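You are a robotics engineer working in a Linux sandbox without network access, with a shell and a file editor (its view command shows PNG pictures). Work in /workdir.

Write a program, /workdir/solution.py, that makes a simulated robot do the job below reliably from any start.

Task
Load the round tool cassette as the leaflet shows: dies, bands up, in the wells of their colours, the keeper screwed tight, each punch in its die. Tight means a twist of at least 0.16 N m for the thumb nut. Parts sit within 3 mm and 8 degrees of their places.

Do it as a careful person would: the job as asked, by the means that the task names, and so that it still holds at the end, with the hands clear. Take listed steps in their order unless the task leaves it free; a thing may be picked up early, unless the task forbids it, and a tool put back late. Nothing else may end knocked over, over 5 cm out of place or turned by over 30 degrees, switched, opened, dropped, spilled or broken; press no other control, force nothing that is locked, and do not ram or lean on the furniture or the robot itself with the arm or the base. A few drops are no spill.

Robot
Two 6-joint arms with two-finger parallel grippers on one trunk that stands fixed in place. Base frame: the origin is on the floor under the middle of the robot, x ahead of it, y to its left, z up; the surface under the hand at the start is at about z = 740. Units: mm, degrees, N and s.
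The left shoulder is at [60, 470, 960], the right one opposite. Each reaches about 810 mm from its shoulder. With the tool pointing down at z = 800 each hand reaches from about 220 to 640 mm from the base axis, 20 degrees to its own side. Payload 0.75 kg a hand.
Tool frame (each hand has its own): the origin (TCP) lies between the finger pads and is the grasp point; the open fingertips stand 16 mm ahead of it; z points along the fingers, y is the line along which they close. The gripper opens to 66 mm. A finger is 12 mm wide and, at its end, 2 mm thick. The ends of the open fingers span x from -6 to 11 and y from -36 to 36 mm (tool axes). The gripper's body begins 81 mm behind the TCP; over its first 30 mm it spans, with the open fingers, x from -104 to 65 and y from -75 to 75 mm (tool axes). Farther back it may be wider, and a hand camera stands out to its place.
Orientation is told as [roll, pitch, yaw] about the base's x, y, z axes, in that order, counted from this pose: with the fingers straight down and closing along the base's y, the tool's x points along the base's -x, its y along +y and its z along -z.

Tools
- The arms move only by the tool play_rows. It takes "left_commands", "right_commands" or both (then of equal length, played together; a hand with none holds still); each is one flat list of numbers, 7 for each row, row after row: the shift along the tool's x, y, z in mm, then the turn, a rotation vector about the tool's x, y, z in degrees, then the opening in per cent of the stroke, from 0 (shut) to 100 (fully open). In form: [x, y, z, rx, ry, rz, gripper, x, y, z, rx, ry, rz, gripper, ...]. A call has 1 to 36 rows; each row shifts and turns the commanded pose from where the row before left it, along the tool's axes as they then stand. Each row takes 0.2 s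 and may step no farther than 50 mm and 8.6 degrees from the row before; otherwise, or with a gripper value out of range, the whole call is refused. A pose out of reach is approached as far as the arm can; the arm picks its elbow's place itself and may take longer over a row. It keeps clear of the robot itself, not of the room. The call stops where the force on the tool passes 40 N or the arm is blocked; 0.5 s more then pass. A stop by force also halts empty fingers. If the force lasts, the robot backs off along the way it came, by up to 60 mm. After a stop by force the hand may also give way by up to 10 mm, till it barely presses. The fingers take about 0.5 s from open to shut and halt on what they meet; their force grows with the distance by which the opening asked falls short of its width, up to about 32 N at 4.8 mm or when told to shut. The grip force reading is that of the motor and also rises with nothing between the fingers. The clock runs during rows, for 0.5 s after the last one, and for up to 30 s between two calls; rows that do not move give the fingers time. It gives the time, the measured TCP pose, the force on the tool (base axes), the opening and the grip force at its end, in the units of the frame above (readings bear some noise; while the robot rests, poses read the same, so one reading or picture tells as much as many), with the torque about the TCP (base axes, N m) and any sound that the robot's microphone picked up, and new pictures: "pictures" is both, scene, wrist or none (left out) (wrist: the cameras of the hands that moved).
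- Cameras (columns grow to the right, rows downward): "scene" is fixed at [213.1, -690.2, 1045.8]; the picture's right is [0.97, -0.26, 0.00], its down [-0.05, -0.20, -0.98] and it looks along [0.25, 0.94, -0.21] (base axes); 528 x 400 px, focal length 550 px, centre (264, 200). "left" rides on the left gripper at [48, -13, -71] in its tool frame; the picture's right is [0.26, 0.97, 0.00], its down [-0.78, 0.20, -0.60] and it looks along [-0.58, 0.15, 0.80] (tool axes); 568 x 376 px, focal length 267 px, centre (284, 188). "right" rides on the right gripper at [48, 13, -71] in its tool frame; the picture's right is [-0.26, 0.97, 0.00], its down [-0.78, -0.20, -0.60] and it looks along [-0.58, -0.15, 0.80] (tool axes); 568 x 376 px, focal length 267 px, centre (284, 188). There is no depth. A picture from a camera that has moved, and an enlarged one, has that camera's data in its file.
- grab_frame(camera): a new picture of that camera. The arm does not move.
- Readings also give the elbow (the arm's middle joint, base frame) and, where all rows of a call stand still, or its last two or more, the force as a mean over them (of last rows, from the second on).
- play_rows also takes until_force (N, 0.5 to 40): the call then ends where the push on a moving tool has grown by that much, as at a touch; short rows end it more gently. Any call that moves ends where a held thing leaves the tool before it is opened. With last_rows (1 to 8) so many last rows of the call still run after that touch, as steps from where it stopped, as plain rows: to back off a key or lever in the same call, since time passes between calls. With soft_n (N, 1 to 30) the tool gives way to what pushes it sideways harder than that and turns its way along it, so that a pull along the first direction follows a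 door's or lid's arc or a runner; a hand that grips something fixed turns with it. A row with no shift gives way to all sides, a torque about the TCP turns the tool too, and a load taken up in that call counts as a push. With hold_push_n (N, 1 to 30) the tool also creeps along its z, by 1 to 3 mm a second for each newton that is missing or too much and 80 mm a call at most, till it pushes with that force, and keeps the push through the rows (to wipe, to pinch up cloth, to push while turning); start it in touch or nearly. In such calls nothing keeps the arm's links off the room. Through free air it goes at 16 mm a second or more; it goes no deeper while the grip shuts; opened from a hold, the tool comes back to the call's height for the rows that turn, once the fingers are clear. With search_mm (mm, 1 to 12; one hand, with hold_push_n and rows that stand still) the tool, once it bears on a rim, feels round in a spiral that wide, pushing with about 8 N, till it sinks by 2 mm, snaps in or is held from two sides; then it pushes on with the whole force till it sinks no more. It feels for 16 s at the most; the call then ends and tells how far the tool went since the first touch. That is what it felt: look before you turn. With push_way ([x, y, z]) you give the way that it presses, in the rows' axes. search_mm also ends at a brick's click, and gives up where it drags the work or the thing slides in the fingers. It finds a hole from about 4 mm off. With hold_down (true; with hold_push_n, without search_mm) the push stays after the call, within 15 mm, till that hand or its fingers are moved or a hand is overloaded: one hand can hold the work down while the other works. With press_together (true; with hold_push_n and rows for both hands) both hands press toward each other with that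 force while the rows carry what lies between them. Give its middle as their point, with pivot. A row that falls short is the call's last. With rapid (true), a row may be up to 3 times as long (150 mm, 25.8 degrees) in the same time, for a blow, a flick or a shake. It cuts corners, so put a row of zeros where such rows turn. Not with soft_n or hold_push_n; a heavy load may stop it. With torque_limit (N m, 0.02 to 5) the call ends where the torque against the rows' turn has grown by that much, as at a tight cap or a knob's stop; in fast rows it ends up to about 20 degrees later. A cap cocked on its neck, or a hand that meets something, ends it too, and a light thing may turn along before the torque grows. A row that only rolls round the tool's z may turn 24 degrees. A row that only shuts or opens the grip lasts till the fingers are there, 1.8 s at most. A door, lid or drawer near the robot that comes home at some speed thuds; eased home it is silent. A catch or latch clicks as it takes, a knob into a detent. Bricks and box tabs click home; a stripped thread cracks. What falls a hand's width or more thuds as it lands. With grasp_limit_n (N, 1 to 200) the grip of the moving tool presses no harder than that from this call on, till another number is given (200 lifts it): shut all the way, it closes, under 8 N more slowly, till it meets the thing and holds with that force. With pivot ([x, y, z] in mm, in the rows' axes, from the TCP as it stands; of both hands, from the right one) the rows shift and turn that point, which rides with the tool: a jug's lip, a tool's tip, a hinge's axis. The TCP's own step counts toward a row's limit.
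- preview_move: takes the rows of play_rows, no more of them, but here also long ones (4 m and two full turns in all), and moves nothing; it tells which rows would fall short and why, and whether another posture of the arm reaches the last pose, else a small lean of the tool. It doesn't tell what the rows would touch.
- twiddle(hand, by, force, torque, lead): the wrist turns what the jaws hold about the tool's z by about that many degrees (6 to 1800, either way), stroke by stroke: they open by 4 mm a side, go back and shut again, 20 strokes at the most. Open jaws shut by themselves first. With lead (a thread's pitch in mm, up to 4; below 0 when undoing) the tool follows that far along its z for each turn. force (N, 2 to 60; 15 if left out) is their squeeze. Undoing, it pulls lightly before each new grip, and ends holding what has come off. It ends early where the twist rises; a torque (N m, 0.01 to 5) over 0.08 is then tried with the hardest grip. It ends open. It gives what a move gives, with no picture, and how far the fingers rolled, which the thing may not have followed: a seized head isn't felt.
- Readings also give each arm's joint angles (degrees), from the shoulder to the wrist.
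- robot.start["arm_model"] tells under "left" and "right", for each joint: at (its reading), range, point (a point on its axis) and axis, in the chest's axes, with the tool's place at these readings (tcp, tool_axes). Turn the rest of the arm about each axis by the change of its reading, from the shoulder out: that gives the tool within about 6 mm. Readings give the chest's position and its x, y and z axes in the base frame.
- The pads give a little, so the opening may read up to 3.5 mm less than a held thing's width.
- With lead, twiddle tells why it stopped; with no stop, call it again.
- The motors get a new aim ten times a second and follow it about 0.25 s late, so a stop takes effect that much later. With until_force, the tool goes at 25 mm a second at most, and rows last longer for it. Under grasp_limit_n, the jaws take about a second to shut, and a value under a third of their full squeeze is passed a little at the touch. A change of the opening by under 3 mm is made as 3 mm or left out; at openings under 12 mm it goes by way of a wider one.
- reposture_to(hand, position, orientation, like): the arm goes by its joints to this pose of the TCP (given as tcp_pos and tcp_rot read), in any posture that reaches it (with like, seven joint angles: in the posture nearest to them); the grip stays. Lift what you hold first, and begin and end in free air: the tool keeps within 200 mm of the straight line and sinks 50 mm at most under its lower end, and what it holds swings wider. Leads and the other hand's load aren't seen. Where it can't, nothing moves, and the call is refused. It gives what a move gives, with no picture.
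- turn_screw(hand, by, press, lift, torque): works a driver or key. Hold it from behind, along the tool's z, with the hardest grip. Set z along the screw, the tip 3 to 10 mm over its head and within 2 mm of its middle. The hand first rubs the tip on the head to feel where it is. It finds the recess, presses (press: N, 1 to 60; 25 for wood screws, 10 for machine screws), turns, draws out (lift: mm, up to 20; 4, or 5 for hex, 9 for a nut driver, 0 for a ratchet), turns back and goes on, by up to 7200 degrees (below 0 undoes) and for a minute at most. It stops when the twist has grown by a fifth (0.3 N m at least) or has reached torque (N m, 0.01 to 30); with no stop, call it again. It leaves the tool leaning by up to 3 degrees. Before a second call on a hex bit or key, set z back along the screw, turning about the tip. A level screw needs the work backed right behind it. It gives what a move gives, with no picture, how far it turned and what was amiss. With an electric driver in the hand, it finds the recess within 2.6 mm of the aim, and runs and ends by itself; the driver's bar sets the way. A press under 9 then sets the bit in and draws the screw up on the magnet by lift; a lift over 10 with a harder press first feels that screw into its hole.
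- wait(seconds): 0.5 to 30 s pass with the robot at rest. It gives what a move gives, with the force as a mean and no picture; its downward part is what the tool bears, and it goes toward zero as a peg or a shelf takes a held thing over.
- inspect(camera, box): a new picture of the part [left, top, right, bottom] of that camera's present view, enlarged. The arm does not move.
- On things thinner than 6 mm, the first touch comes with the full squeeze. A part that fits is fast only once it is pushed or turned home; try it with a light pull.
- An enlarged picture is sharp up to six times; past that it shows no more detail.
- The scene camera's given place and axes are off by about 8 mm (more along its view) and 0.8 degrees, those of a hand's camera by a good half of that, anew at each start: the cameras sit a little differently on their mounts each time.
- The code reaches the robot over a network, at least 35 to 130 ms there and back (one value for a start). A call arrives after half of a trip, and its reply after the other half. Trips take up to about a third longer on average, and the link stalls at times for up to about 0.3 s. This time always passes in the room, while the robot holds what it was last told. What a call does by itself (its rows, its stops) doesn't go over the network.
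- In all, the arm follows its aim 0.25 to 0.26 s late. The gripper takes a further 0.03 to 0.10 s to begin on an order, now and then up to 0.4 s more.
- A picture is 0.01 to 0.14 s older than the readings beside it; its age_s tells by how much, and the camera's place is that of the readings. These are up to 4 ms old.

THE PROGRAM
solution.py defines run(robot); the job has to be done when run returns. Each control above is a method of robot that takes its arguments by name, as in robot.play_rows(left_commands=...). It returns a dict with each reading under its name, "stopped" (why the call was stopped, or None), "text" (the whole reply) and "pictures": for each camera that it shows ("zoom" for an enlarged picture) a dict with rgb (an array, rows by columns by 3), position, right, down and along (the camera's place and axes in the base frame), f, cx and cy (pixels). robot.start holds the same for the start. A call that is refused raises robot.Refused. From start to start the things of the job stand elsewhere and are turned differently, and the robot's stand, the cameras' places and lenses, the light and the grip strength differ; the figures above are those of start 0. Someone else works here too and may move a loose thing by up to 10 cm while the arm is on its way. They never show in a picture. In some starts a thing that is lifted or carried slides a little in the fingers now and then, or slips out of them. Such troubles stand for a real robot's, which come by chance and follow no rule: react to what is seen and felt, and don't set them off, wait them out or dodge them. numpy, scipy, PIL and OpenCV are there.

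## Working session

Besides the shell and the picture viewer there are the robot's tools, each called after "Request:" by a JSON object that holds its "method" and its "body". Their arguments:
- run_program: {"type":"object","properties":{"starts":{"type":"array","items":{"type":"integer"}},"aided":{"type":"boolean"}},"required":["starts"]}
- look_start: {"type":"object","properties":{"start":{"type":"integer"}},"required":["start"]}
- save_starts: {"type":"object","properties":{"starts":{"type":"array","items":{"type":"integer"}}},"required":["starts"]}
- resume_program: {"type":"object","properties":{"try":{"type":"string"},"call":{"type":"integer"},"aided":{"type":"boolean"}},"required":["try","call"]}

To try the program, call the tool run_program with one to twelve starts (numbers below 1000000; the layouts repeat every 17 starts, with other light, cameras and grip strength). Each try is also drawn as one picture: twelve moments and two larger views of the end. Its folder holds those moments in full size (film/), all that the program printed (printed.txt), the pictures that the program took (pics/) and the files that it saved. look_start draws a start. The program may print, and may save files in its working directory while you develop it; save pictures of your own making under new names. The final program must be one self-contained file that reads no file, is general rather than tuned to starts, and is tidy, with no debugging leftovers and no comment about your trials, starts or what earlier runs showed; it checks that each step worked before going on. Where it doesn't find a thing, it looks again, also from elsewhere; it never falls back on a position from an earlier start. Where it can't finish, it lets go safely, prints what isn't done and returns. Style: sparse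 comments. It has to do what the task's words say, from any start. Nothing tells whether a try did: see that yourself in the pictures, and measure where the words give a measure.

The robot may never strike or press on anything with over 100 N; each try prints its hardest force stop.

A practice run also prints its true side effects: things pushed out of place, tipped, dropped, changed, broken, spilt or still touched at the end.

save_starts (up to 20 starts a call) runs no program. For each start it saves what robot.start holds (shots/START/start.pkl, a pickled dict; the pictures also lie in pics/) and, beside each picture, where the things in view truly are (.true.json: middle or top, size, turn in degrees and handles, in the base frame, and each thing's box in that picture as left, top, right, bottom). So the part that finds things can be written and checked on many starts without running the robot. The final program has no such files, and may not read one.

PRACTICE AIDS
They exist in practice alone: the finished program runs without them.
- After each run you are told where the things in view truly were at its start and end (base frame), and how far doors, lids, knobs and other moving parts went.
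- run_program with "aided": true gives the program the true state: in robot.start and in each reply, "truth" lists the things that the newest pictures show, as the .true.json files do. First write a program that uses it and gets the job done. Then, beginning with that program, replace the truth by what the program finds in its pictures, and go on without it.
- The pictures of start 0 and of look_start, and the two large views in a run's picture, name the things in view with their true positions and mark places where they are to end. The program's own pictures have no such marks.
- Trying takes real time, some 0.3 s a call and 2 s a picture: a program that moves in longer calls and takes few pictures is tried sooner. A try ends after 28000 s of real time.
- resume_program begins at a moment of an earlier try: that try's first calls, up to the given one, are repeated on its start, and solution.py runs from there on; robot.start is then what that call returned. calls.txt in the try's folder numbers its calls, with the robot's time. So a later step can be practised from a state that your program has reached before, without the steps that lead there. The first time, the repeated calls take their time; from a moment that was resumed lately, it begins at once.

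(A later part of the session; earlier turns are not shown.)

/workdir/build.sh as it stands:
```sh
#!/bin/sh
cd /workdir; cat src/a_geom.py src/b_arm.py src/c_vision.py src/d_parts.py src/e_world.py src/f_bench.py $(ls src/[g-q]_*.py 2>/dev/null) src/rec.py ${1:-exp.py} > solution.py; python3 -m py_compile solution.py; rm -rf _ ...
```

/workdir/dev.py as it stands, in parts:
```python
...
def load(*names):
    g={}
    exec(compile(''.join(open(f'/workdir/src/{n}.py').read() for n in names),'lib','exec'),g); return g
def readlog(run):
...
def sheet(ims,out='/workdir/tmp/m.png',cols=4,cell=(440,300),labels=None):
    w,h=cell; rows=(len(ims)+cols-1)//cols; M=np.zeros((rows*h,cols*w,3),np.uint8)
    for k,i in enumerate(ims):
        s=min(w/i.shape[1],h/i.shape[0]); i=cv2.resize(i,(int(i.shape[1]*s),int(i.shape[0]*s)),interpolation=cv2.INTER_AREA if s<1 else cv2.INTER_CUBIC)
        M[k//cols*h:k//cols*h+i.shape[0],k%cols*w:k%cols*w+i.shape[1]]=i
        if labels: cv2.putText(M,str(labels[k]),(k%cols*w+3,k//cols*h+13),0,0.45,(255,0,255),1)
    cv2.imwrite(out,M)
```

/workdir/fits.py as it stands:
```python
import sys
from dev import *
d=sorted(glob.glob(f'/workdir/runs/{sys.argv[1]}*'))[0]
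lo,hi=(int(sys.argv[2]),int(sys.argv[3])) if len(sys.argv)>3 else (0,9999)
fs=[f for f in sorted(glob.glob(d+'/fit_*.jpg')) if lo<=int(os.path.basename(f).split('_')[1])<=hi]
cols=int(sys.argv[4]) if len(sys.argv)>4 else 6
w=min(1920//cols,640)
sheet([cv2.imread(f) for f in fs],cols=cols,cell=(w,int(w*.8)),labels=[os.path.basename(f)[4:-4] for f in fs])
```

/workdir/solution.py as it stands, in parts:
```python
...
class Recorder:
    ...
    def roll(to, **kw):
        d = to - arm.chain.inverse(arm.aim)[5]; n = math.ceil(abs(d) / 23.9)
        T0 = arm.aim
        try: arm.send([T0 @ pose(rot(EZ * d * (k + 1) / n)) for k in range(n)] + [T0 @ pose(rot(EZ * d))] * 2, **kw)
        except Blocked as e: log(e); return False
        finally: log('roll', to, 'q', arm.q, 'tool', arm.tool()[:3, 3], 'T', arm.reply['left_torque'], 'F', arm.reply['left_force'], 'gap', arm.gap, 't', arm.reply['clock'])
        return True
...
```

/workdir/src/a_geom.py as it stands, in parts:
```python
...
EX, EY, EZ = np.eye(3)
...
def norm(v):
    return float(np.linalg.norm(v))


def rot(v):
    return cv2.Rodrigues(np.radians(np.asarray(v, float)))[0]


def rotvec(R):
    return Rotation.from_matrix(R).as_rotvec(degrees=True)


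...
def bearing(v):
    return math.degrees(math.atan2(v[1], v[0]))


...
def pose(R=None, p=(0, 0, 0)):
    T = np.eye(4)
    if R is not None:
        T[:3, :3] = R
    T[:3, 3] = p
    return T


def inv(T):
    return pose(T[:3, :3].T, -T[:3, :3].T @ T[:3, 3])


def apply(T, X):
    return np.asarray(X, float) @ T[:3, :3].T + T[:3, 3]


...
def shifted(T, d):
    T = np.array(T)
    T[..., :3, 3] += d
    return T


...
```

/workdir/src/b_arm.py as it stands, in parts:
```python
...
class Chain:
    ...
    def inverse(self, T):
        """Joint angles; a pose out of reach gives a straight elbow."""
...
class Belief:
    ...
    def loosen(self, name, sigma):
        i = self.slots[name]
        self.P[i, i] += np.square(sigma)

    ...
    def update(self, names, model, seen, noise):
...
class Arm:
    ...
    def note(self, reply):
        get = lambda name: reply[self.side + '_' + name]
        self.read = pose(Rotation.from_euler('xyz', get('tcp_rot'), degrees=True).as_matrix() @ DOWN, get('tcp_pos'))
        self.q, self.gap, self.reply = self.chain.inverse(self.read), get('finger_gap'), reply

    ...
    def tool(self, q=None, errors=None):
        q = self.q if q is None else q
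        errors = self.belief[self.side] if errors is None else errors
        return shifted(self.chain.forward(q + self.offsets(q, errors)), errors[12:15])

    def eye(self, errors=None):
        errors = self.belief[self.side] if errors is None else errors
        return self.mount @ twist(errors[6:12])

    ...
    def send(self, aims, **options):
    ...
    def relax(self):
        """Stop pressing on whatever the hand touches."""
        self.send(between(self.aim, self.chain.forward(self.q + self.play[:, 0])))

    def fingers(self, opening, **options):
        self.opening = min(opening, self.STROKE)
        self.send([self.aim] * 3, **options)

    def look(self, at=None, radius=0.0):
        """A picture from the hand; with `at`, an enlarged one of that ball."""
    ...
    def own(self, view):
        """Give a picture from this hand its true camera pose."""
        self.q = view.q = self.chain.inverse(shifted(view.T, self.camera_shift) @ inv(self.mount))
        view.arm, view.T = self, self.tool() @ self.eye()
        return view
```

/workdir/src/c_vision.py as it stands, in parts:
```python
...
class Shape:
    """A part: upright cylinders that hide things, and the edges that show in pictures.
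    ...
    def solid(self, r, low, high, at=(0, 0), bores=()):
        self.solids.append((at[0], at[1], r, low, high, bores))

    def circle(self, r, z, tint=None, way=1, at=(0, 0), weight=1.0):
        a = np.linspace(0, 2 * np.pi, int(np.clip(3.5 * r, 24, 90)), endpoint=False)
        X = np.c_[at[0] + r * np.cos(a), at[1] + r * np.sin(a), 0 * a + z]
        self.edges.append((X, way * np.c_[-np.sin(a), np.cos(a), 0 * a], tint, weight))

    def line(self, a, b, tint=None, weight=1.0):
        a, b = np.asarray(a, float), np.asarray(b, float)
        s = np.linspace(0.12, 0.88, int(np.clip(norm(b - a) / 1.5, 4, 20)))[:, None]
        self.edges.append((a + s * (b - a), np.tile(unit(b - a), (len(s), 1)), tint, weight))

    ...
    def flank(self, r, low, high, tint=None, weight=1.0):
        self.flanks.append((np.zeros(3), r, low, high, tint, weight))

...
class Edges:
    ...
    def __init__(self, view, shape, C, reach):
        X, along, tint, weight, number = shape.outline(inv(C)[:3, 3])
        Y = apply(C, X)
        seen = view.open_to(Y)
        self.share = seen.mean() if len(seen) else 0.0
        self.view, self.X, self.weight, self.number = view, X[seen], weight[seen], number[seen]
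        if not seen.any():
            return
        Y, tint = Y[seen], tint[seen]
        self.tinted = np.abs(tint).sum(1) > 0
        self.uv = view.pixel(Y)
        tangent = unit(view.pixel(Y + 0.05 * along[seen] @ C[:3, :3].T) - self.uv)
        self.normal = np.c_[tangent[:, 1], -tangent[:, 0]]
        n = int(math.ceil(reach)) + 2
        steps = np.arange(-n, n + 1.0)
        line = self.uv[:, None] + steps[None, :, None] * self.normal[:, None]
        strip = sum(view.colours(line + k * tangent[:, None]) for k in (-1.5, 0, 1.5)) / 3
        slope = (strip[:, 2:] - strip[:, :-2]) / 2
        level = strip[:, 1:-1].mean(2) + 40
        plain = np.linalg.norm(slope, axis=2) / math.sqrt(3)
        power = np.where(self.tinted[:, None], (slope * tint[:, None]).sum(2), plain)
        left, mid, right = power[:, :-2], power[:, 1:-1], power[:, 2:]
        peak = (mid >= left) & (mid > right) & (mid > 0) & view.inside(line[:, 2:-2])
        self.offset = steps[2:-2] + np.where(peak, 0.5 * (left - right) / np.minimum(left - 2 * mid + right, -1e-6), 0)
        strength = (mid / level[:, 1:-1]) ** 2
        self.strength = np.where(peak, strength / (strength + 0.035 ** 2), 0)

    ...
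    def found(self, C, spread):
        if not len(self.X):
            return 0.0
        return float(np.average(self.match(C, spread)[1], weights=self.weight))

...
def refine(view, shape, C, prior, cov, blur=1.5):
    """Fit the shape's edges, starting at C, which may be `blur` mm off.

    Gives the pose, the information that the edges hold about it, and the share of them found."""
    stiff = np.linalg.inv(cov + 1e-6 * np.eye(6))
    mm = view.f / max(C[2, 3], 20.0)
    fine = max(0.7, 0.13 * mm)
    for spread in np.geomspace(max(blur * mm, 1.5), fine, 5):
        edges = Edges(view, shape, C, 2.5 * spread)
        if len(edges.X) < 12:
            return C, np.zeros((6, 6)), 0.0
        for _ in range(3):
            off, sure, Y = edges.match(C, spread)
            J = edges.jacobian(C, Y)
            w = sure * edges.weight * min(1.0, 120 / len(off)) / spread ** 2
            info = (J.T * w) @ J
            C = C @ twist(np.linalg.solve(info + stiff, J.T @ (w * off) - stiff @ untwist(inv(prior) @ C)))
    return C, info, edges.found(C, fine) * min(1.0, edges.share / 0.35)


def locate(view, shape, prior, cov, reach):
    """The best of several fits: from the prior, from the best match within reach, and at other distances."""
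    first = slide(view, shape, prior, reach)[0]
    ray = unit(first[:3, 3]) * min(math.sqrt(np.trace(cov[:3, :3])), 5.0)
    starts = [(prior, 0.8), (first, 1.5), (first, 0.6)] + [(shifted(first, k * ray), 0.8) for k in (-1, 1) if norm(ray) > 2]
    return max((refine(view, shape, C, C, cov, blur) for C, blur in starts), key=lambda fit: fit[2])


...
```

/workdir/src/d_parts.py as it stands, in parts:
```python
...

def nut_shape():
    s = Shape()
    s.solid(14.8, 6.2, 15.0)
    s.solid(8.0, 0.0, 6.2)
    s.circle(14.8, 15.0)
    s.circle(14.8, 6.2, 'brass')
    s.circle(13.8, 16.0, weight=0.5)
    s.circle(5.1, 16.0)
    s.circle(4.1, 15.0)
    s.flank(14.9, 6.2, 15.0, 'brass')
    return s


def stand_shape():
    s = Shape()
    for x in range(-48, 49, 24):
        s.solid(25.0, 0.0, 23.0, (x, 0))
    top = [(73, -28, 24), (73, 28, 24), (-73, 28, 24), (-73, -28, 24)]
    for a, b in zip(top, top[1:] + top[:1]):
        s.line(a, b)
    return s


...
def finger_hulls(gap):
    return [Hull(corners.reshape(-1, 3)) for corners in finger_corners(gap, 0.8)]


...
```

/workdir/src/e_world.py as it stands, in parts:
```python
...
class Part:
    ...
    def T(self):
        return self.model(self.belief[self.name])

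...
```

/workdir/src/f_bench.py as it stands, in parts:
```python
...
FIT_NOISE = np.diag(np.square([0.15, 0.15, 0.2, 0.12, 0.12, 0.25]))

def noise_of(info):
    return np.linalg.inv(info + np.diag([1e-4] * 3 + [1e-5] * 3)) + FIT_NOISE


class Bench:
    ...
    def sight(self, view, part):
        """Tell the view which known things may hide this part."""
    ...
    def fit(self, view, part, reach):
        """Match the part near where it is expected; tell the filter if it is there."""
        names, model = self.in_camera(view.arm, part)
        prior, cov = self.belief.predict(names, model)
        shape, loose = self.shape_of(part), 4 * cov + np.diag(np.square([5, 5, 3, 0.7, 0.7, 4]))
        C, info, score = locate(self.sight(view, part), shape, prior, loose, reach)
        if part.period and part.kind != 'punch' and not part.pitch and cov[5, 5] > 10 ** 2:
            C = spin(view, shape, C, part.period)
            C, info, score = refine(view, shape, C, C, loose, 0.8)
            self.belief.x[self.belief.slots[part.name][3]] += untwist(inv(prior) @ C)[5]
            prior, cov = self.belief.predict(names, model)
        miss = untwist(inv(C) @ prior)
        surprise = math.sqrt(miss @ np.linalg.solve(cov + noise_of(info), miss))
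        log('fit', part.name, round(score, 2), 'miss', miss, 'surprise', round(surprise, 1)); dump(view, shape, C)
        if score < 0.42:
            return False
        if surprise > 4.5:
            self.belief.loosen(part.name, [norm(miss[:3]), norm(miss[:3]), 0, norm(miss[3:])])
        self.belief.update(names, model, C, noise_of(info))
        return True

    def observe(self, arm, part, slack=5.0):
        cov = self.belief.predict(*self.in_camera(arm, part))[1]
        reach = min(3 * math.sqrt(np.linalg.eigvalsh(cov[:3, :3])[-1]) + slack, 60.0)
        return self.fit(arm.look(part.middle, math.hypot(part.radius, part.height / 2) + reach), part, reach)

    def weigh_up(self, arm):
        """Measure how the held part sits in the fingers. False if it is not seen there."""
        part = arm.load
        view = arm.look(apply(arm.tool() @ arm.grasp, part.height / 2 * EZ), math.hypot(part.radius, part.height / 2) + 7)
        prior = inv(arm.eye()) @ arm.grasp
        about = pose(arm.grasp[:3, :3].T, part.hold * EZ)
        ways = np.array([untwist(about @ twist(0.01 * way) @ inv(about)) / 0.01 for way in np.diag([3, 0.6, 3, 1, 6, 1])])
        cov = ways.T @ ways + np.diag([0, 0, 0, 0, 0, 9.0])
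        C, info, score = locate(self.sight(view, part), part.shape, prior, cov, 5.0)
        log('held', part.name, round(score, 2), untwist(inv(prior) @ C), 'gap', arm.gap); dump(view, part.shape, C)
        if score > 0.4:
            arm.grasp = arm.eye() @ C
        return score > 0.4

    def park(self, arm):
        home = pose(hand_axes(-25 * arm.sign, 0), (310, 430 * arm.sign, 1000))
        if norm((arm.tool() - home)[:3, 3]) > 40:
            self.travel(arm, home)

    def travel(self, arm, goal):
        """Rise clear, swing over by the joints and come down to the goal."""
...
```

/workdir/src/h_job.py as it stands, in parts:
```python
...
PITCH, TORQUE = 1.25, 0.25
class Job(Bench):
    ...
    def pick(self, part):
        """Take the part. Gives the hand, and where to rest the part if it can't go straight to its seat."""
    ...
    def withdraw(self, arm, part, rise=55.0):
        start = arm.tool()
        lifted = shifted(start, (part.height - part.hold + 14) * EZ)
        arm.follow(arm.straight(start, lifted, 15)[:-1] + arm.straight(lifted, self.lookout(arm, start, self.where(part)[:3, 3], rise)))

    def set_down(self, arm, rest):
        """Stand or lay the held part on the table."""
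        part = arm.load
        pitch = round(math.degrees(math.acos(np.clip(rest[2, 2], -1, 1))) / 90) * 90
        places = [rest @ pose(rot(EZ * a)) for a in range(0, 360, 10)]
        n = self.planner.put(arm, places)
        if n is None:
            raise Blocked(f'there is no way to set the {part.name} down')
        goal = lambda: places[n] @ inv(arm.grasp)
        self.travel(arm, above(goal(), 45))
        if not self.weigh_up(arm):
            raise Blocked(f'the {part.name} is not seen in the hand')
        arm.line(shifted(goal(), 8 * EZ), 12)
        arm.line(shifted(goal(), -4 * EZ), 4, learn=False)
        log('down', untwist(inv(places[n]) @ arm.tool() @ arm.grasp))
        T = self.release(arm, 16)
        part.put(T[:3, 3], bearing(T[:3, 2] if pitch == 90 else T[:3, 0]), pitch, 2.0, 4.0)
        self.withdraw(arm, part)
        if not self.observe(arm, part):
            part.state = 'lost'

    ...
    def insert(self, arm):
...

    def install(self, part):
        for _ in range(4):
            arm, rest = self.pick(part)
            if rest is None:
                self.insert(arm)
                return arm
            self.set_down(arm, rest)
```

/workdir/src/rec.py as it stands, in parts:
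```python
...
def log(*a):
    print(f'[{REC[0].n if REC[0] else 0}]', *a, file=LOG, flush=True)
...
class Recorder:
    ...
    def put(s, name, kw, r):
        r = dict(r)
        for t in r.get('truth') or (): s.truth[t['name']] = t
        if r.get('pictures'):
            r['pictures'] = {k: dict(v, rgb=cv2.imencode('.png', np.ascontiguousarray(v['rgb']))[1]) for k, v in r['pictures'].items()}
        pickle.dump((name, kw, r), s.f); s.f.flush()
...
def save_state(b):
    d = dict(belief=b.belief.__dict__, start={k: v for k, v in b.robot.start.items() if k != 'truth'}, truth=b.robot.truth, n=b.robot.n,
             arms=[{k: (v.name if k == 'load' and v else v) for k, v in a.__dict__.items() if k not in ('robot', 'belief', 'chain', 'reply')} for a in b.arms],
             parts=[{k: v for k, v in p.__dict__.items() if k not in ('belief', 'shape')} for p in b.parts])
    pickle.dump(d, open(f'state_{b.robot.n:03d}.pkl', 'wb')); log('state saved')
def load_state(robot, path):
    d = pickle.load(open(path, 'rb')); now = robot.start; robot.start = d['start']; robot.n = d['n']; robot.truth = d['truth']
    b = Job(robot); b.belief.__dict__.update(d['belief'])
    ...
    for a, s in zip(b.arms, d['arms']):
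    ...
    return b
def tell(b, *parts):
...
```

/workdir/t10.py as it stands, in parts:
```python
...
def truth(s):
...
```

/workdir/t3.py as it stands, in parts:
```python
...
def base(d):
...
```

```bash
cd /workdir; cat $(ls -d runs/* | tail -1)/log.txt
```

```text
[137] q [-42.1   41.16  82.57  -3.22  58.12  -2.2 ] [-42.14  42.62  82.37  -3.09  57.17  -2.46]
[138] roll 160 q [-42.17  41.36  82.49  -3.14  58.23 159.39] tool [384.29 161.77 819.37] T [0.27, 0.38, 0.07] F [-9.3, 8.5, 16.3] gap 29.1 t 187.3
[141] roll -160 q [ -42.21   41.29   82.5    -2.98   58.14 -160.02] tool [384.69 161.64 819.9 ] T [-0.22, -0.09, 0.07] F [-1.9, 1.5, -1.9] gap 40.0 t 193.4
[143] TRUTH nut [384.0, 162.0, 804.0] 38.0 0 [796.0, 812.0] | believed held [269.66  67.1  750.65] -180
[143] TRUTH base [384.0, 162.0, 769.0] -79.0 0 [740.0, 798.0] | believed loose [383.22 162.87 768.5 ] -79
[144] roll 160 q [-42.18  41.31  82.51  -3.04  58.09 159.83] tool [384.79 161.64 819.69] T [0.1, -0.11, 0.09] F [-1.6, 0.5, -0.6] gap 28.9 t 199.6
[147] roll -160 q [ -42.17   41.62   82.52   -3.18   57.64 -159.75] tool [385.14 160.92 817.18] T [-0.27, -0.16, 0.02] F [-4.5, 4.3, 1.4] gap 39.8 t 205.9
[149] TRUTH nut [384.0, 162.0, 803.0] 80.0 0 [795.0, 811.0] | believed held [269.66  67.1  750.65] -180
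[149] TRUTH base [384.0, 162.0, 769.0] -79.0 0 [740.0, 798.0] | believed loose [383.22 162.87 768.5 ] -79
[150] roll 160 q [-42.19  41.81  82.41  -2.93  57.74 159.99] tool [385.46 161.4  816.2 ] T [-0.06, -0.46, 0.01] F [-7.8, 6.6, -0.6] gap 29.1 t 212.6
[153] roll -160 q [ -42.18   42.19   82.39   -3.1    57.41 -159.39] tool [385.43 160.89 813.29] T [0.1, 0.08, 0.01] F [-2.9, 2.4, 3.0] gap 40.0 t 218.9
[155] TRUTH nut [384.0, 162.0, 802.0] 120.0 0 [794.0, 810.0] | believed held [269.66  67.1  750.65] -180
[155] TRUTH base [384.0, 162.0, 769.0] -79.0 0 [740.0, 798.0] | believed loose [383.22 162.87 768.5 ] -79
[156] roll 160 q [-42.18  42.26  82.49  -3.01  57.28 159.56] tool [385.33 161.28 812.3 ] T [0.26, 0.25, 0.08] F [0.8, -0.2, 2.3] gap 29.1 t 226.0
[159] roll -160 q [ -42.17   42.68   82.47   -3.13   56.83 -159.64] tool [385.58 160.65 809.09] T [0.07, 0.1, 0.0] F [-1.1, 1.4, 3.3] gap 40.3 t 232.7
[161] TRUTH nut [384.0, 162.0, 801.0] 162.0 0 [793.0, 809.0] | believed held [269.66  67.1  750.65] -180
[161] TRUTH base [384.0, 162.0, 769.0] -79.0 0 [740.0, 798.0] | believed loose [383.22 162.87 768.5 ] -79
[162] roll 160 q [-42.17  42.71  82.6   -3.01  56.75 160.09] tool [385.4  161.34 808.3 ] T [0.41, 0.16, 0.06] F [-0.5, 0.3, 1.9] gap 29.1 t 239.3
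[165] roll -160 q [ -42.2    43.03   82.5    -3.14   56.45 -159.55] tool [385.56 160.32 806.19] T [-0.12, -0.03, 0.03] F [-6.4, 4.9, 3.8] gap 40.0 t 245.4
[167] TRUTH nut [384.0, 162.0, 800.0] -157.0 0 [792.0, 808.0] | believed held [269.66  67.1  750.65] -180
[167] TRUTH base [383.0, 162.0, 769.0] -79.0 0 [740.0, 798.0] | believed loose [383.22 162.87 768.5 ] -79
[168] roll 160 q [-42.15  43.17  82.53  -2.92  56.37 159.78] tool [386.08 161.29 804.92] T [0.21, 0.03, 0.09] F [-3.3, 3.7, 1.3] gap 29.1 t 253.2
[171] roll -160 q [ -42.2    43.53   82.61   -3.01   55.89 -159.7 ] tool [385.73 160.66 801.71] T [-0.06, -0.21, -0.1] F [-2.5, 3.4, 1.3] gap 40.0 t 259.5
[173] TRUTH nut [384.0, 162.0, 799.0] -116.0 0 [791.0, 807.0] | believed held [269.66  67.1  750.65] -180
[173] TRUTH base [384.0, 162.0, 769.0] -79.0 0 [740.0, 798.0] | believed loose [383.22 162.87 768.5 ] -79
[174] roll 160 q [-42.17  43.66  82.64  -2.98  55.87 159.92] tool [385.64 161.27 800.61] T [0.1, -0.09, 0.15] F [-3.7, 4.7, 1.0] gap 29.1 t 266.1
[177] roll -160 q [ -42.21   44.01   82.57   -3.03   55.46 -159.68] tool [386.   160.23 798.11] T [-0.05, 0.05, -0.01] F [-1.4, 2.0, 2.4] gap 40.0 t 272.4
[179] TRUTH nut [384.0, 162.0, 798.0] -74.0 0 [790.0, 806.0] | believed held [269.66  67.1  750.65] -180
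[179] TRUTH base [384.0, 162.0, 769.0] -80.0 0 [740.0, 798.0] | believed loose [383.22 162.87 768.5 ] -79
[180] the left hand was stopped: stopped in row 6 (left hand): the torque grew by the amount asked; the commanded pose is now the measured one
[180] roll 160 q [-42.32  44.19  82.69  -3.25  55.73 -68.19] tool [383.32 160.7  796.26] T [0.26, 0.21, -0.34] F [2.7, -1.3, -0.8] gap 27.0 t 275.9
[181] TRUTH nut [384.0, 162.0, 797.0] -151.0 0 [789.0, 805.0] | believed held [269.66  67.1  750.65] -180
[181] TRUTH base [384.0, 162.0, 769.0] -81.0 0 [740.0, 798.0] | believed loose [383.22 162.87 768.5 ] -79
[181] state saved
```

```bash
cd /workdir && cat > t14.py <<'E'
from dev import *
L=readlog('009')
ims=[cv2.resize(L[k][2]['pictures']['zoom']['rgb'][...,::-1],None,fx=1.6,fy=1.6,interpolation=cv2.INTER_CUBIC) for k in (104,108,121,127)]
for k in (104,108,121,127): print(L[k][2]['pictures']['zoom']['rgb'].shape,L[k][2]['pictures']['zoom']['f'])
d='runs/009_start0/'
ims+= [cv2.imread(glob.glob(d+f'fit_{k}_*')[0]) for k in (104,108,121,127)]
def crop(i):
    h,w=i.shape[:2]; return i[:,int(w*.17):int(w*.83)]
sheet([crop(i) for i in ims],cols=4,cell=(480,480))
E
python3 t14.py
```

```text
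(376, 568, 3) 797.5
(376, 568, 3) 693.0
(376, 568, 3) 1068.9
(376, 568, 3) 789.3
```

View /workdir/tmp/m.png

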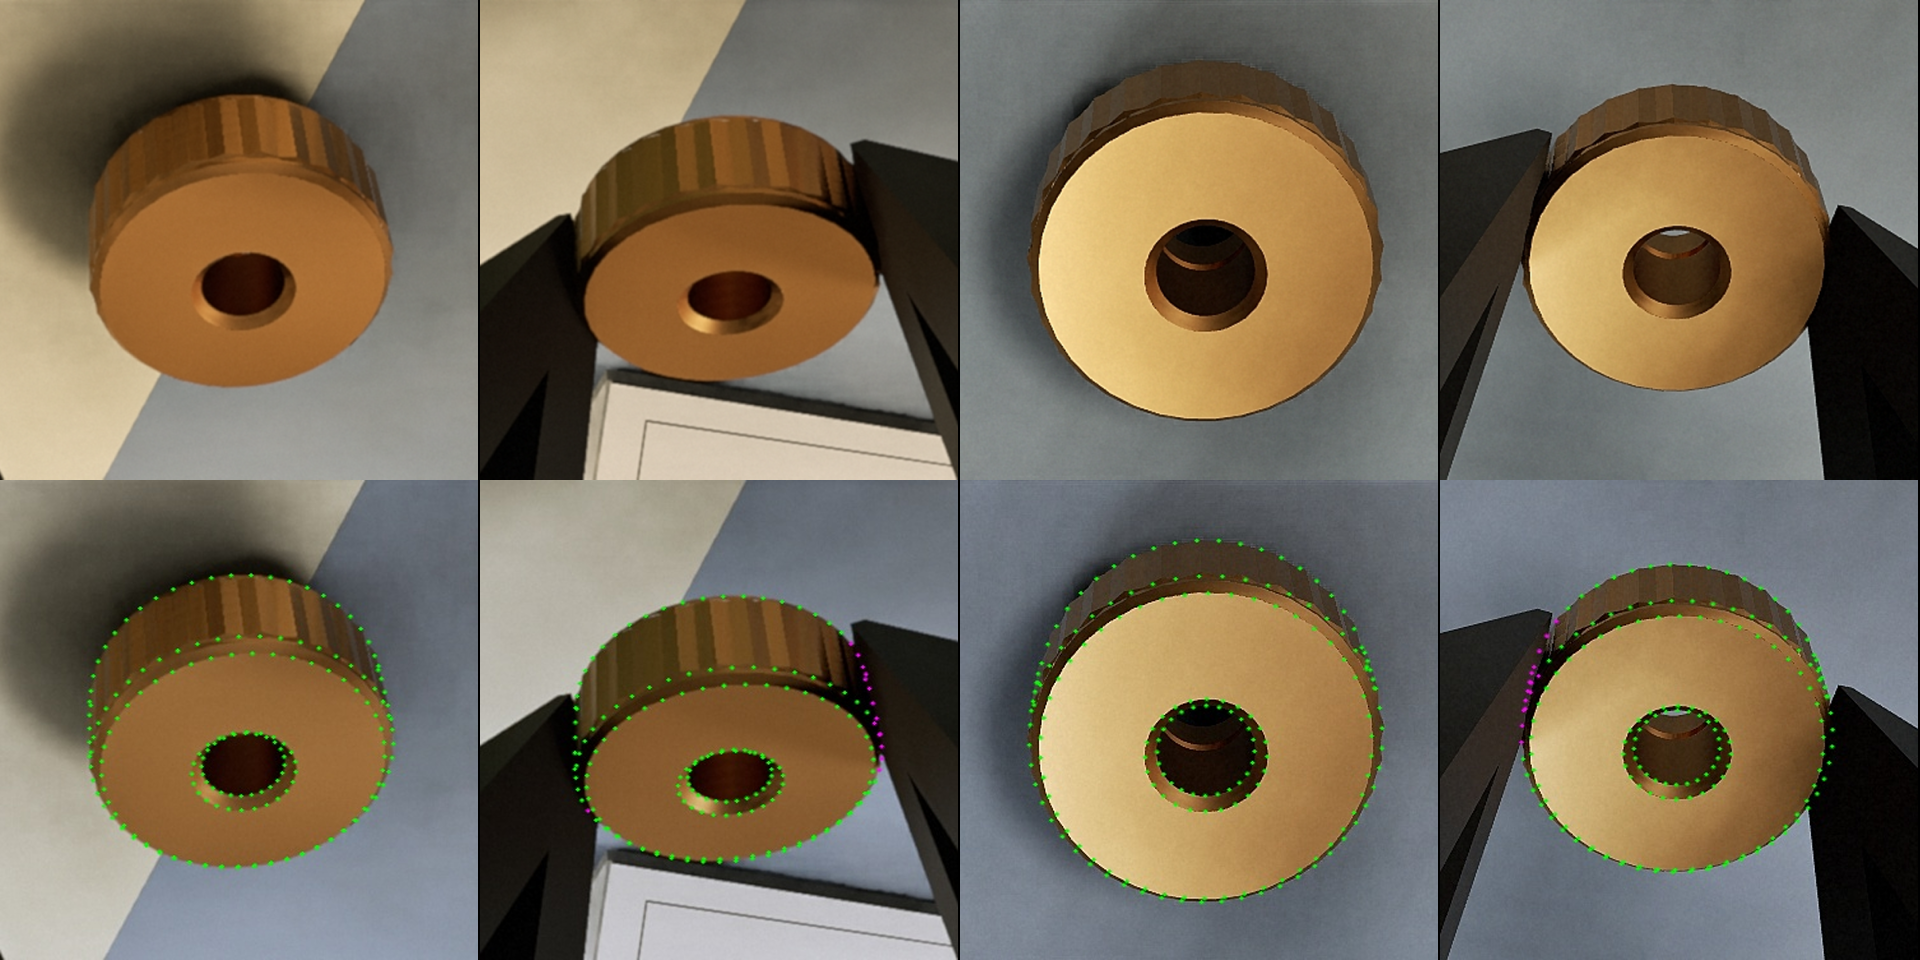

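```bash
cd /workdir && cat > replay.py <<'E'
from dev import *
def lib():
    names=sorted(os.path.basename(f)[:-3] for f in glob.glob('/workdir/src/[a-q]_*.py') if 'arm0' not in f)
    g=load(*names); g['log']=lambda *a:print('   ',*a); g['dump']=lambda *a:0
    return g
class Rb: pass
def restore(g,path):
    d=pickle.load(open(path,'rb')); r=Rb(); r.start=d['start']; r.truth=d['truth']; b=g['Job'](r); b.belief.__dict__.update(d['belief'])
    for p,s in zip(b.parts,d['parts']): p.__dict__.update({k:s[k] for k in ('pitch','turn','state')})
    for a,s in zip(b.arms,d['arms']):
        a.__dict__.update(s); a.load=next((p for p in b.parts if p.name==s['load']),None)
    return b
def view_at(g,b,L,k):
    n,kw,r=L[k]; arm=b.arms[kw['camera']=='right']
    arm.note(next(L[j][2] for j in range(k,-1,-1) if 'left_tcp_pos' in L[j][2]))
    return arm.own(g['View'](list(r['pictures'].values())[0],arm.gains))
E
cat > t14.py <<'E'
from replay import *
g=lib(); globals().update(g)
L=readlog('009'); b=restore(g,'runs/009_start0/state_099.pkl')
for p,ks,at in ((b.nut,(119,121),(270,67)),(b.dies['blue'],(49,51),(502,150)),(b.dies['yellow'],(28,30),(434,295)),(b.keeper,(70,72),(351,-77)),(b.base,(129,132,57,60,36,39,17,20),(383,162))):
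  for k in ks:
    v=view_at(g,b,L,k); yaw={'nut':0,'blue die':0,'yellow die':125,'keeper':-176,'base':-79}[p.name]; prior=inv(v.T)@pose(rot(EZ*yaw),(*at,740))
    v.blockers=[(inv(v.arm.eye()),f) for f in finger_hulls(v.arm.gap)]
    C,info,sc=locate(v,p.shape,prior,np.diag([25,25,25,.3,.3,4]),8); W=v.T@C; top=apply(W,p.height*EZ)
    print(p.name,k,round(sc,2),W[:3,3],'scale',round((v.T[2,3]-740-p.height)/(v.T[2,3]-top[2]),4),rotvec(W[:3,:3]@rot(-EZ*yaw)), np.sqrt(np.diag(noise_of(info))))
E
python3 t14.py
```

```text
nut 119 0.77 [269.6   66.38 745.24] scale 1.0341 [-0.48 -0.56 -0.  ] [  0.18   0.18   0.27   0.38   0.35 151.36]
nut 121 0.78 [269.82  66.64 743.6 ] scale 1.0347 [-0.6  -0.23  0.01] [  0.18   0.18   0.27   0.31   0.36 129.62]
blue die 49 0.69 [502.22 148.97 740.31] scale 1.0019 [-0.16  0.12 -0.  ] [  0.18   0.17   0.28   0.23   0.25 307.7 ]
blue die 51 0.7 [502.23 148.9  740.35] scale 1.0034 [-0.18  0.1   0.01] [  0.17   0.16   0.25   0.21   0.22 181.69]
yellow die 28 0.61 [435.99 294.81 739.98] scale 0.9999 [-0.19 -0.16 -1.32] [0.18 0.18 0.38 0.23 0.24 4.09]
yellow die 30 0.59 [435.86 294.73 739.91] scale 0.9991 [-0.07 -0.07 -1.28] [0.18 0.18 0.31 0.2  0.21 3.84]
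keeper 70 0.78 [350.37 -76.84 740.89] scale 1.006 [-0.16 -0.34 -0.51] [0.16 0.16 0.25 0.19 0.19 0.27]
keeper 72 0.73 [350.2  -76.74 740.84] scale 1.0095 [-0.23 -0.16 -0.57] [0.16 0.16 0.21 0.17 0.17 0.27]
base 129 0.1 [384.22 163.96 736.59] scale 0.973 [0.05 0.11 0.81] [0.21 0.3  0.52 0.33 0.34 0.49]
base 132 0.1 [382.92 162.87 740.66] scale 1.0057 [ 0.   -0.07 -0.18] [0.21 0.23 0.39 0.38 0.46 0.53]
base 57 0.58 [383.56 161.98 740.69] scale 1.0053 [-0.25 -0.05  0.18] [0.17 0.16 0.27 0.19 0.22 0.26]
base 60 0.52 [383.66 161.8  740.65] scale 1.0077 [-0.37 -0.04  0.18] [0.16 0.17 0.25 0.18 0.21 0.26]
base 36 0.37 [383.66 162.04 741.02] scale 1.0079 [-0.37  0.25  0.22] [0.21 0.23 0.34 0.38 0.33 0.31]
base 39 0.43 [383.68 162.12 740.82] scale 1.0102 [-0.08 -0.28  0.04] [0.19 0.2  0.27 0.29 0.27 0.29]
base 17 0.71 [383.87 161.89 740.52] scale 1.0038 [-0.17 -0.1   0.1 ] [0.16 0.17 0.27 0.22 0.21 0.26]
base 20 0.67 [383.82 161.88 740.53] scale 1.0059 [-0.22 -0.17  0.08] [0.16 0.16 0.24 0.19 0.18 0.26]
```

```bash
cd /workdir && python3 - <<'E'
p='/workdir/src/d_parts.py'; s=open(p).read()
a=s.index('def nut_shape'); b=s.index('def stand_shape')
s=s[:a]+'''def nut_shape():
    s = Shape()
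    s.solid(14.4, 6.5, 15.0)
    s.solid(8.0, 0.0, 6.5)
    s.circle(14.45, 15.0, weight=0.5)
    s.circle(14.45, 6.5, 'brass')
    s.circle(13.42, 16.0)
    s.circle(5.0, 16.0)
    s.circle(4.0, 15.0)
    s.flank(14.5, 6.5, 15.0, 'brass')
    return s


'''+s[b:]
open(p,'w').write(s)

p='/workdir/src/c_vision.py'; s=open(p).read()
s=s.replace("self.share = seen.mean() if len(seen) else 0.0","self.share = min(1.0, seen.sum() / min(0.35 * len(seen) + 1, 70))")
s=s.replace("edges.found(C, fine) * min(1.0, edges.share / 0.35)","edges.found(C, fine) * edges.share")
open(p,'w').write(s)

p='/workdir/src/f_bench.py'; s=open(p).read()
s=s.replace('''def noise_of(info):
    return np.linalg.inv(info + np.diag([1e-4] * 3 + [1e-5] * 3)) + FIT_NOISE
''','''def noise_of(info, C):
    """The covariance of a fit; its distance is no better than the sizes it is judged by."""
    far = np.r_[0.004 * inv(C)[:3, 3], 0, 0, 0]
    return np.linalg.inv(info + np.diag([1e-4] * 3 + [1e-5] * 3)) + FIT_NOISE + np.outer(far, far)
''').replace("noise_of(info))","noise_of(info, C))").replace("noise_of(info), miss","noise_of(info, C), miss")
s=s.replace("(310, 430 * arm.sign, 1000)","(270, 440 * arm.sign, 1090)")
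s=s.replace('''        C, info, score = locate(self.sight(view, part), part.shape, prior, cov, 5.0)
''','''        C, info, score = locate(self.sight(view, part), part.shape, prior, cov, 5.0)
        if score < 0.55:
            tilted = [prior @ about @ pose(rot(EY * a)) @ inv(about) for a in (-24, -16, -8, 0, 8, 16, 24)]
            fits = [refine(view, part.shape, T, T, 9 * cov, 3.0) for T in tilted]
            C, info, score = max(fits + [(C, info, score)], key=lambda fit: fit[2])
''')
open(p,'w').write(s)

p='/workdir/src/b_arm.py'; s=open(p).read()
s=s.replace('''    def fingers(self''','''    def roll(self, to, step=23.9, **options):
        """Turn the wrist alone. False if the torque stopped it."""
        by = to - self.chain.inverse(self.aim)[5]
        n = math.ceil(abs(by) / step + 1e-6)
        try:
            self.send([self.aim @ pose(rot(EZ * by * min(k, n) / n)) for k in range(1, n + 2)], **options)
        except Blocked:
            if 'torque' not in self.reply['stopped']:
                raise
        return not self.reply['stopped']

    def fingers(self''')
s=s.replace('''        self.send([self.aim] * 3, **options)''','''        self.send([self.aim] * 2, **options)''')
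open(p,'w').write(s)

p='/workdir/src/h_job.py'; s=open(p).read()
s=s.replace("part.put(T[:3, 3], bearing(T[:3, 2] if pitch == 90 else T[:3, 0]), pitch, 2.0, 4.0)","part.put(T[:3, 3], bearing(T[:3, 2] if pitch == 90 else T[:3, 0]), pitch, 5.0, 4.0)")
s=s.replace('''    def install(self''','''    def screw(self, arm):
        """Run the nut down with strokes of the wrist."""
        nut = self.nut
        first, turned = arm.tool(), 0.0
        foot = apply(inv(self.base.T) @ first, arm.grasp[:3, 3])[2]
        for stroke in range(16):
            start, slow = arm.q[5], turned > 1900
            free = arm.roll(160, 7.0 if slow else 23.9, torque_limit=0.12)
            turned += arm.q[5] - start
            log('stroke', stroke, round(turned), free, arm.reply[arm.side + '_torque'], arm.tool()[:3, 3] - first[:3, 3], arm.gap)
            if not free:
                return
            arm.relax()
            arm.fingers(nut.width + 9)
            arm.roll(-160)
            goal = shifted(pose(arm.tool()[:3, :3], first[:3, 3]), -min(turned / 360 * PITCH, foot - nut.seat_z) * EZ)
            miss = (goal - arm.tool())[:3, 3]
            if norm(miss[:2]) > 1.8 or abs(miss[2]) > 2.5:
                arm.line(shifted(goal, EZ))
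                log('recentre', miss, (goal - arm.tool())[:3, 3])
            arm.fingers(0.0)

    def install(self''')
open(p,'w').write(s)
E
cat > exp.py <<'E'
def run(robot):
    robot = Recorder(robot)
    b = load_state(robot, '/workdir/runs/009_start0/state_136.pkl')
    arm = b.arms[0]; arm.note(robot.wait(seconds=0.5))
    b.screw(arm)
    def see():
        robot.inspect(camera='left', box=[180, 40, 400, 240]); log(robot.truth['thumb nut'], robot.truth['cassette base']['yaw'], robot.truth['keeper disc']['yaw'])
    see(); arm.relax()
    for k in range(6):
        arm.roll(arm.chain.inverse(arm.aim)[5] + 2); log('step', arm.q[5], arm.chain.inverse(arm.aim)[5], arm.reply['left_torque']); see()
    arm.relax(); arm.fingers(40); arm.load = None; b.nut.state = 'seated'; b.withdraw(arm, b.nut); b.belief.loosen('base', [1, 1, 0, 5]); b.observe(arm, b.base); see()
    save_state(b)
    for c in ('red', 'blue'):
        b.install(b.punches[c]); tell(b, b.punches[c], b.base); save_state(b)
    p = b.punches['yellow']
    arm, rest = b.pick(p); save_state(b); tell(b, p)
    for dx in (-30, 0, 40):
        b.travel(arm, shifted(pose(arm.tool()[:3, :3], b.base.T[:3, 3]), [dx * .7, -dx * .7, 150]))
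        arm.look(apply(arm.tool() @ arm.grasp, 8 * EZ), 16); tell(b, p)
    b.insert(arm); tell(b, p, b.base)
E
./build.sh
```

```text
(no output)
```

Request:
{"method": "resume_program", "body": {"try": "runs/009_start0", "call": 136, "aided": true}}

```text
start 0: the program ran to its end; ended at 388 s after 132 calls; force stops 0; side effects: none; picture: runs/011_start0/film.png
truly, at the start (base frame, mm): cassette base middle [383.0, 162.0, 769.0], turned -79.0 degrees; red upsetting die middle [601.0, 350.0, 753.0], turned -82.0 degrees; red upsetting punch middle [398.0, 34.0, 771.0], turned -154.0 degrees; yellow hexagon die middle [434.0, 295.0, 753.0], turned 125.0 degrees; yellow hexagon punch middle [566.0, 153.0, 771.0], turned -117.0 degrees; blue piercing die middle [502.0, 150.0, 753.0], turned -172.0 degrees; blue piercing punch middle [492.0, -163.0, 771.0], turned 17.0 degrees; keeper disc middle [351.0, -77.0, 748.0], turned -176.0 degrees; thumb nut middle [580.0, -153.0, 748.0], turned 156.0 degrees; punch stand middle [510.0, -35.0, 752.0], turned -90.0 degrees; carbide segment middle [345.0, -287.0, 754.0], turned 110.0 degrees; carbide segment middle [410.0, -287.0, 754.0], turned -110.0 degrees; carbide segment middle [475.0, -287.0, 754.0], turned 40.0 degrees; carbide segment middle [345.0, -345.0, 754.0], turned -10.0 degrees; carbide segment middle [410.0, -345.0, 754.0], turned 10.0 degrees; carbide segment middle [475.0, -345.0, 754.0], turned 175.0 degrees
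truly, at the end (base frame, mm): cassette base middle [383.0, 162.0, 769.0], turned -79.0 degrees; red upsetting die middle [416.0, 169.0, 759.0], turned 39.0 degrees; red upsetting punch middle [416.0, 169.0, 787.0], turned -120.0 degrees; yellow hexagon die middle [362.0, 187.0, 759.0], turned 102.0 degrees; yellow hexagon punch middle [362.0, 187.0, 787.0], turned -79.0 degrees; blue piercing die middle [372.0, 132.0, 759.0], turned 139.0 degrees; blue piercing punch middle [372.0, 132.0, 787.0], turned 78.0 degrees; keeper disc middle [383.0, 162.0, 780.0], turned 160.0 degrees; thumb nut middle [383.0, 162.0, 797.0], turned -159.0 degrees; punch stand middle [510.0, -35.0, 752.0], turned -90.0 degrees; carbide segment middle [345.0, -345.0, 754.0], turned -10.0 degrees; flanged casing middle [415.0, -470.0, 757.0], turned -90.0 degrees; carbide segment middle [345.0, -287.0, 754.0], turned 110.0 degrees; clamp ring middle [415.0, -595.0, 748.0], turned -70.0 degrees; carbide segment middle [475.0, -345.0, 754.0], turned 175.0 degrees; leaflet middle [755.0, 74.0, 873.0], turned -89.0 degrees
```

```bash
cd /workdir; cat $(ls -d runs/* | tail -1)/log.txt | cut -c1-220
```

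```text
[138] stroke 0 162 True [0.15, -0.05, -0.01] [-0.5  -0.09 -1.31] 29.1
[143] stroke 1 482 True [-0.03, -0.18, 0.12] [ 0.41 -0.33 -0.88] 28.9
[148] stroke 2 801 True [0.15, -0.15, 0.04] [ 0.51 -0.45 -0.56] 29.1
[152] recentre [-0.51  0.87 -2.54] [-0.59  0.78 -2.04]
[154] stroke 3 1120 True [-0.02, -0.25, 0.13] [ 0.67 -0.11 -1.73] 29.1
[159] stroke 4 1440 True [-0.04, -0.34, 0.06] [ 0.77 -0.24 -2.21] 28.9
[163] recentre [-0.99  0.26 -3.22] [ 0.87 -0.22 -0.31]
[165] stroke 5 1760 True [0.13, 0.06, 0.09] [-0.55  0.09 -5.97] 29.1
[170] stroke 6 2080 True [-0.02, -0.11, 0.07] [-0.44  0.17 -5.75] 29.1
[175] stroke 7 2155 False [-0.32, -0.24, -0.2] [-0.64 -0.01 -5.47] 28.9
[176] {'name': 'thumb nut', 'centre': [383.0, 162.0, 797.0], 'size': [30.0, 30.0, 16.0], 'yaw': -150.0, 'tilt': 0, 'foot_top_z': [789.0, 805.0]} -79.0 160.0
[178] step -85.08047042832591 -83.0661632567745 [-0.29, -0.38, 0.19]
[179] {'name': 'thumb nut', 'centre': [383.0, 162.0, 797.0], 'size': [30.0, 30.0, 16.0], 'yaw': -151.0, 'tilt': 0, 'foot_top_z': [789.0, 805.0]} -79.0 160.0
[180] step -83.31768662301683 -81.0661632567745 [-0.29, -0.44, 0.31]
[181] {'name': 'thumb nut', 'centre': [383.0, 162.0, 797.0], 'size': [30.0, 30.0, 16.0], 'yaw': -152.0, 'tilt': 0, 'foot_top_z': [789.0, 805.0]} -79.0 160.0
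[182] step -81.74689085091983 -79.0661632567745 [0.15, 0.3, 0.39]
[183] {'name': 'thumb nut', 'centre': [383.0, 162.0, 797.0], 'size': [30.0, 30.0, 16.0], 'yaw': -154.0, 'tilt': 0, 'foot_top_z': [789.0, 805.0]} -79.0 160.0
[184] step -79.78325044311944 -77.0661632567745 [0.15, 0.33, 0.41]
[185] {'name': 'thumb nut', 'centre': [383.0, 162.0, 797.0], 'size': [30.0, 30.0, 16.0], 'yaw': -155.0, 'tilt': 0, 'foot_top_z': [789.0, 805.0]} -79.0 160.0
[186] step -77.54392383474635 -75.0661632567745 [-0.25, -0.39, 0.26]
[187] {'name': 'thumb nut', 'centre': [383.0, 162.0, 797.0], 'size': [30.0, 30.0, 16.0], 'yaw': -157.0, 'tilt': 0, 'foot_top_z': [789.0, 805.0]} -79.0 160.0
[188] step -75.95543006591967 -73.0661632567745 [0.2, 0.37, 0.42]
[189] {'name': 'thumb nut', 'centre': [383.0, 162.0, 797.0], 'size': [30.0, 30.0, 16.0], 'yaw': -159.0, 'tilt': 0, 'foot_top_z': [789.0, 805.0]} -79.0 160.0
[193] fit base 0.61 miss [-1.12 -0.48 -0.25  0.31  0.29  0.8 ] surprise 2.4
[194] {'name': 'thumb nut', 'centre': [383.0, 162.0, 797.0], 'size': [30.0, 30.0, 16.0], 'yaw': -159.0, 'tilt': 0, 'foot_top_z': [789.0, 805.0]} -79.0 160.0
[194] state saved
[194] plan red punch left cost 0.0 lean 0 yaw -50 open 40.0 rest None
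[194] travel right [ 270. -440. 1090.] level 0 room 228.8 rows 5
[195] travel left [399.93  31.7  883.  ] level 0 room 90.6 rows 13
[197] fit red punch 0.66 miss [-0.33  0.35 -0.13 -0.25  0.05  0.02] surprise 1.4
[199] fit red punch 0.62 miss [ 0.05 -0.18  0.26 -0.25 -0.05 -0.01] surprise 1.5
[200] at grip [ 0.03 -0.61  0.56]
[203] held red punch 0.74 [ 0.52  0.53 -0.14  0.55 -0.71  0.  ] gap 16.9
[203] travel left [418.11 167.61 874.31] level 150 room 3.0 rows 8
[205] fit base 0.6 miss [ 0.34  0.12  0.78  0.26 -0.06  0.22] surprise 1.7
[206] held red punch 0.73 [ 0.    0.07 -0.32 -0.03 -0.05  0.01] gap 16.9
[208] fit base 0.64 miss [ 2.8   1.98 -6.01  0.76 -2.04 -0.12] surprise 18.0
[209] hover [-0.43  1.08 -0.67] [0.3  0.24 0.23]
[211] hover [-0.19 -0.42  0.72] [-0.31 -0.08 -0.08]
[212] pushed [ 0.6   2.09 -1.3 ] [3.5, -2.0, 9.4]
[216] fit base 0.62 miss [-2.25 -1.16  1.27 -0.03  0.23 -0.41] surprise 7.9
[216] TRUTH red punch [416.0, 169.0, 787.0] -120.0 1 [756.0, 818.0] | believed seated [417.19 167.72 786.87] -119
[216] TRUTH base [383.0, 162.0, 769.0] -79.0 0 [740.0, 798.0] | believed loose [384.76 161.62 768.87] -79
[216] state saved
[216] plan blue punch right cost 4.5 lean 30 yaw 0 open 40.0 rest None
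[216] travel left [ 270.  440. 1090.] level 0 room 89.3 rows 12
[217] travel right [ 433.02 -163.    883.16] level 0 room 103.7 rows 13
[219] fit blue punch 0.72 miss [-0.76  2.48 -0.27  0.67 -0.3  -4.99] surprise 2.2
[221] fit blue punch 0.69 miss [ 0.12  0.09 -0.33  0.04 -0.08  4.16] surprise 1.0
[222] at grip [ 0.36 -0.81  0.71]
[225] held blue punch 0.72 [ 0.4  -0.88  0.41 -0.59  0.34  0.01] gap 16.9
[225] travel right [347.37  81.61 877.08] level 0 room 3.4 rows 10
[227] fit base 0.66 miss [-0.53  1.63  0.7   0.48  0.35 -0.08] surprise 1.9
[228] held blue punch 0.58 [-0.49  0.18  0.12 -0.09  0.04  0.02] gap 16.9
[230] fit base 0.64 miss [ 0.38  0.06  0.53 -0.   -0.   -0.39] surprise 1.3
[231] hover [ 1.79 -0.29  0.69] [-0.06 -0.12 -0.06]
[233] hover [-0.68 -0.57 -1.83] [-0.14  0.13 -0.05]
[235] hover [ 0.33  0.61 -1.12] [-0.14 -0.07  0.04]
[236] pushed [ 1.26 -0.38  0.8 ] [-4.0, -10.4, 6.8]
[240] fit base 0.64 miss [-0.55  0.22 -0.92  0.29  0.48  0.78] surprise 3.9
[240] TRUTH blue punch [372.0, 132.0, 787.0] 78.0 0 [756.0, 818.0] | believed seated [373.78 130.66 786.95] 81
[240] TRUTH base [383.0, 162.0, 769.0] -79.0 0 [740.0, 798.0] | believed loose [384.68 161.8  768.95] -79
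[240] state saved
[240] plan yellow punch left cost 1.8 lean 15 yaw -50 open 40.0 rest None
[240] travel right [ 270. -440. 1090.] level 0 room 95.1 rows 18
[241] travel left [549.96 172.11 883.44] level 0 room 40.9 rows 14
[243] fit yellow punch 0.65 miss [-0.76 -1.02  1.37 -0.41  0.3  -0.  ] surprise 2.5
[245] fit yellow punch 0.65 miss [-0.14  0.2   0.39 -0.42  0.21  0.03] surprise 2.8
[246] at grip [-0.01  0.1   0.13]
[249] held yellow punch 0.72 [-0.28  1.31 -0.68  0.65  0.67 -0.01] gap 16.9
[249] state saved
[249] TRUTH yellow punch [564.0, 153.0, 811.0] -117.0 1 [780.0, 842.0] | believed held [565.6  152.92 769.78] -117
[249] travel left [363.71 182.93 890.06] level 200 room 3.0 rows 11
[251] TRUTH yellow punch [366.0, 178.0, 868.0] -117.0 1 [837.0, 899.0] | believed held [565.6  152.92 769.78] -117
[251] travel left [384.71 161.93 890.06] level 0 room 3.0 rows 3
[253] TRUTH yellow punch [384.0, 162.0, 863.0] -117.0 1 [831.0, 894.0] | believed held [565.6  152.92 769.78] -117
[253] travel left [412.71 133.93 890.06] level 200 room 3.0 rows 6
[255] TRUTH yellow punch [412.0, 133.0, 863.0] -117.0 1 [831.0, 894.0] | believed held [565.6  152.92 769.78] -117
[255] travel left [341.17 191.95 878.22] level 200 room 3.0 rows 10
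[257] fit base 0.65 miss [0.05 0.68 1.03 0.06 0.72 0.59] surprise 4.2
[258] held yellow punch 0.69 [-0.07 -0.04 -0.02  0.06  0.   -0.  ] gap 16.9
[260] fit base 0.63 miss [-0.38 -0.06  0.68 -0.1   0.65  0.33] surprise 3.7
[261] hover [-1.08 -0.41 -0.18] [ 0.04 -0.06 -0.12]
[263] hover [-0.16 -0.02  0.7 ] [-0.23  0.01  0.02]
[264] pushed [ 1.46  2.21 -0.06] [-2.9, 1.4, 18.1]
[268] fit base 0.65 miss [ 0.32 -0.32 -0.29 -0.13 -0.12 -0.08] surprise 1.8
[268] TRUTH yellow punch [362.0, 187.0, 787.0] -79.0 0 [756.0, 818.0] | believed seated [363.74 186.96 787.  ] -80
[268] TRUTH base [383.0, 162.0, 769.0] -79.0 0 [740.0, 798.0] | believed loose [385.13 161.83 769.  ] -80
```

```bash
cd /workdir && python3 fits.py 011 193 268 5 && cat > t14.py <<'E'
from dev import *
L=readlog('011')
ims=[L[k-136][2]['pictures']['zoom']['rgb'][...,::-1] for k in (243,245,249,251,253,255,258)]
sheet(ims,out='tmp/n.png',cols=3,cell=(640,424))
E
python3 t14.py
```

```text
(no output)
```

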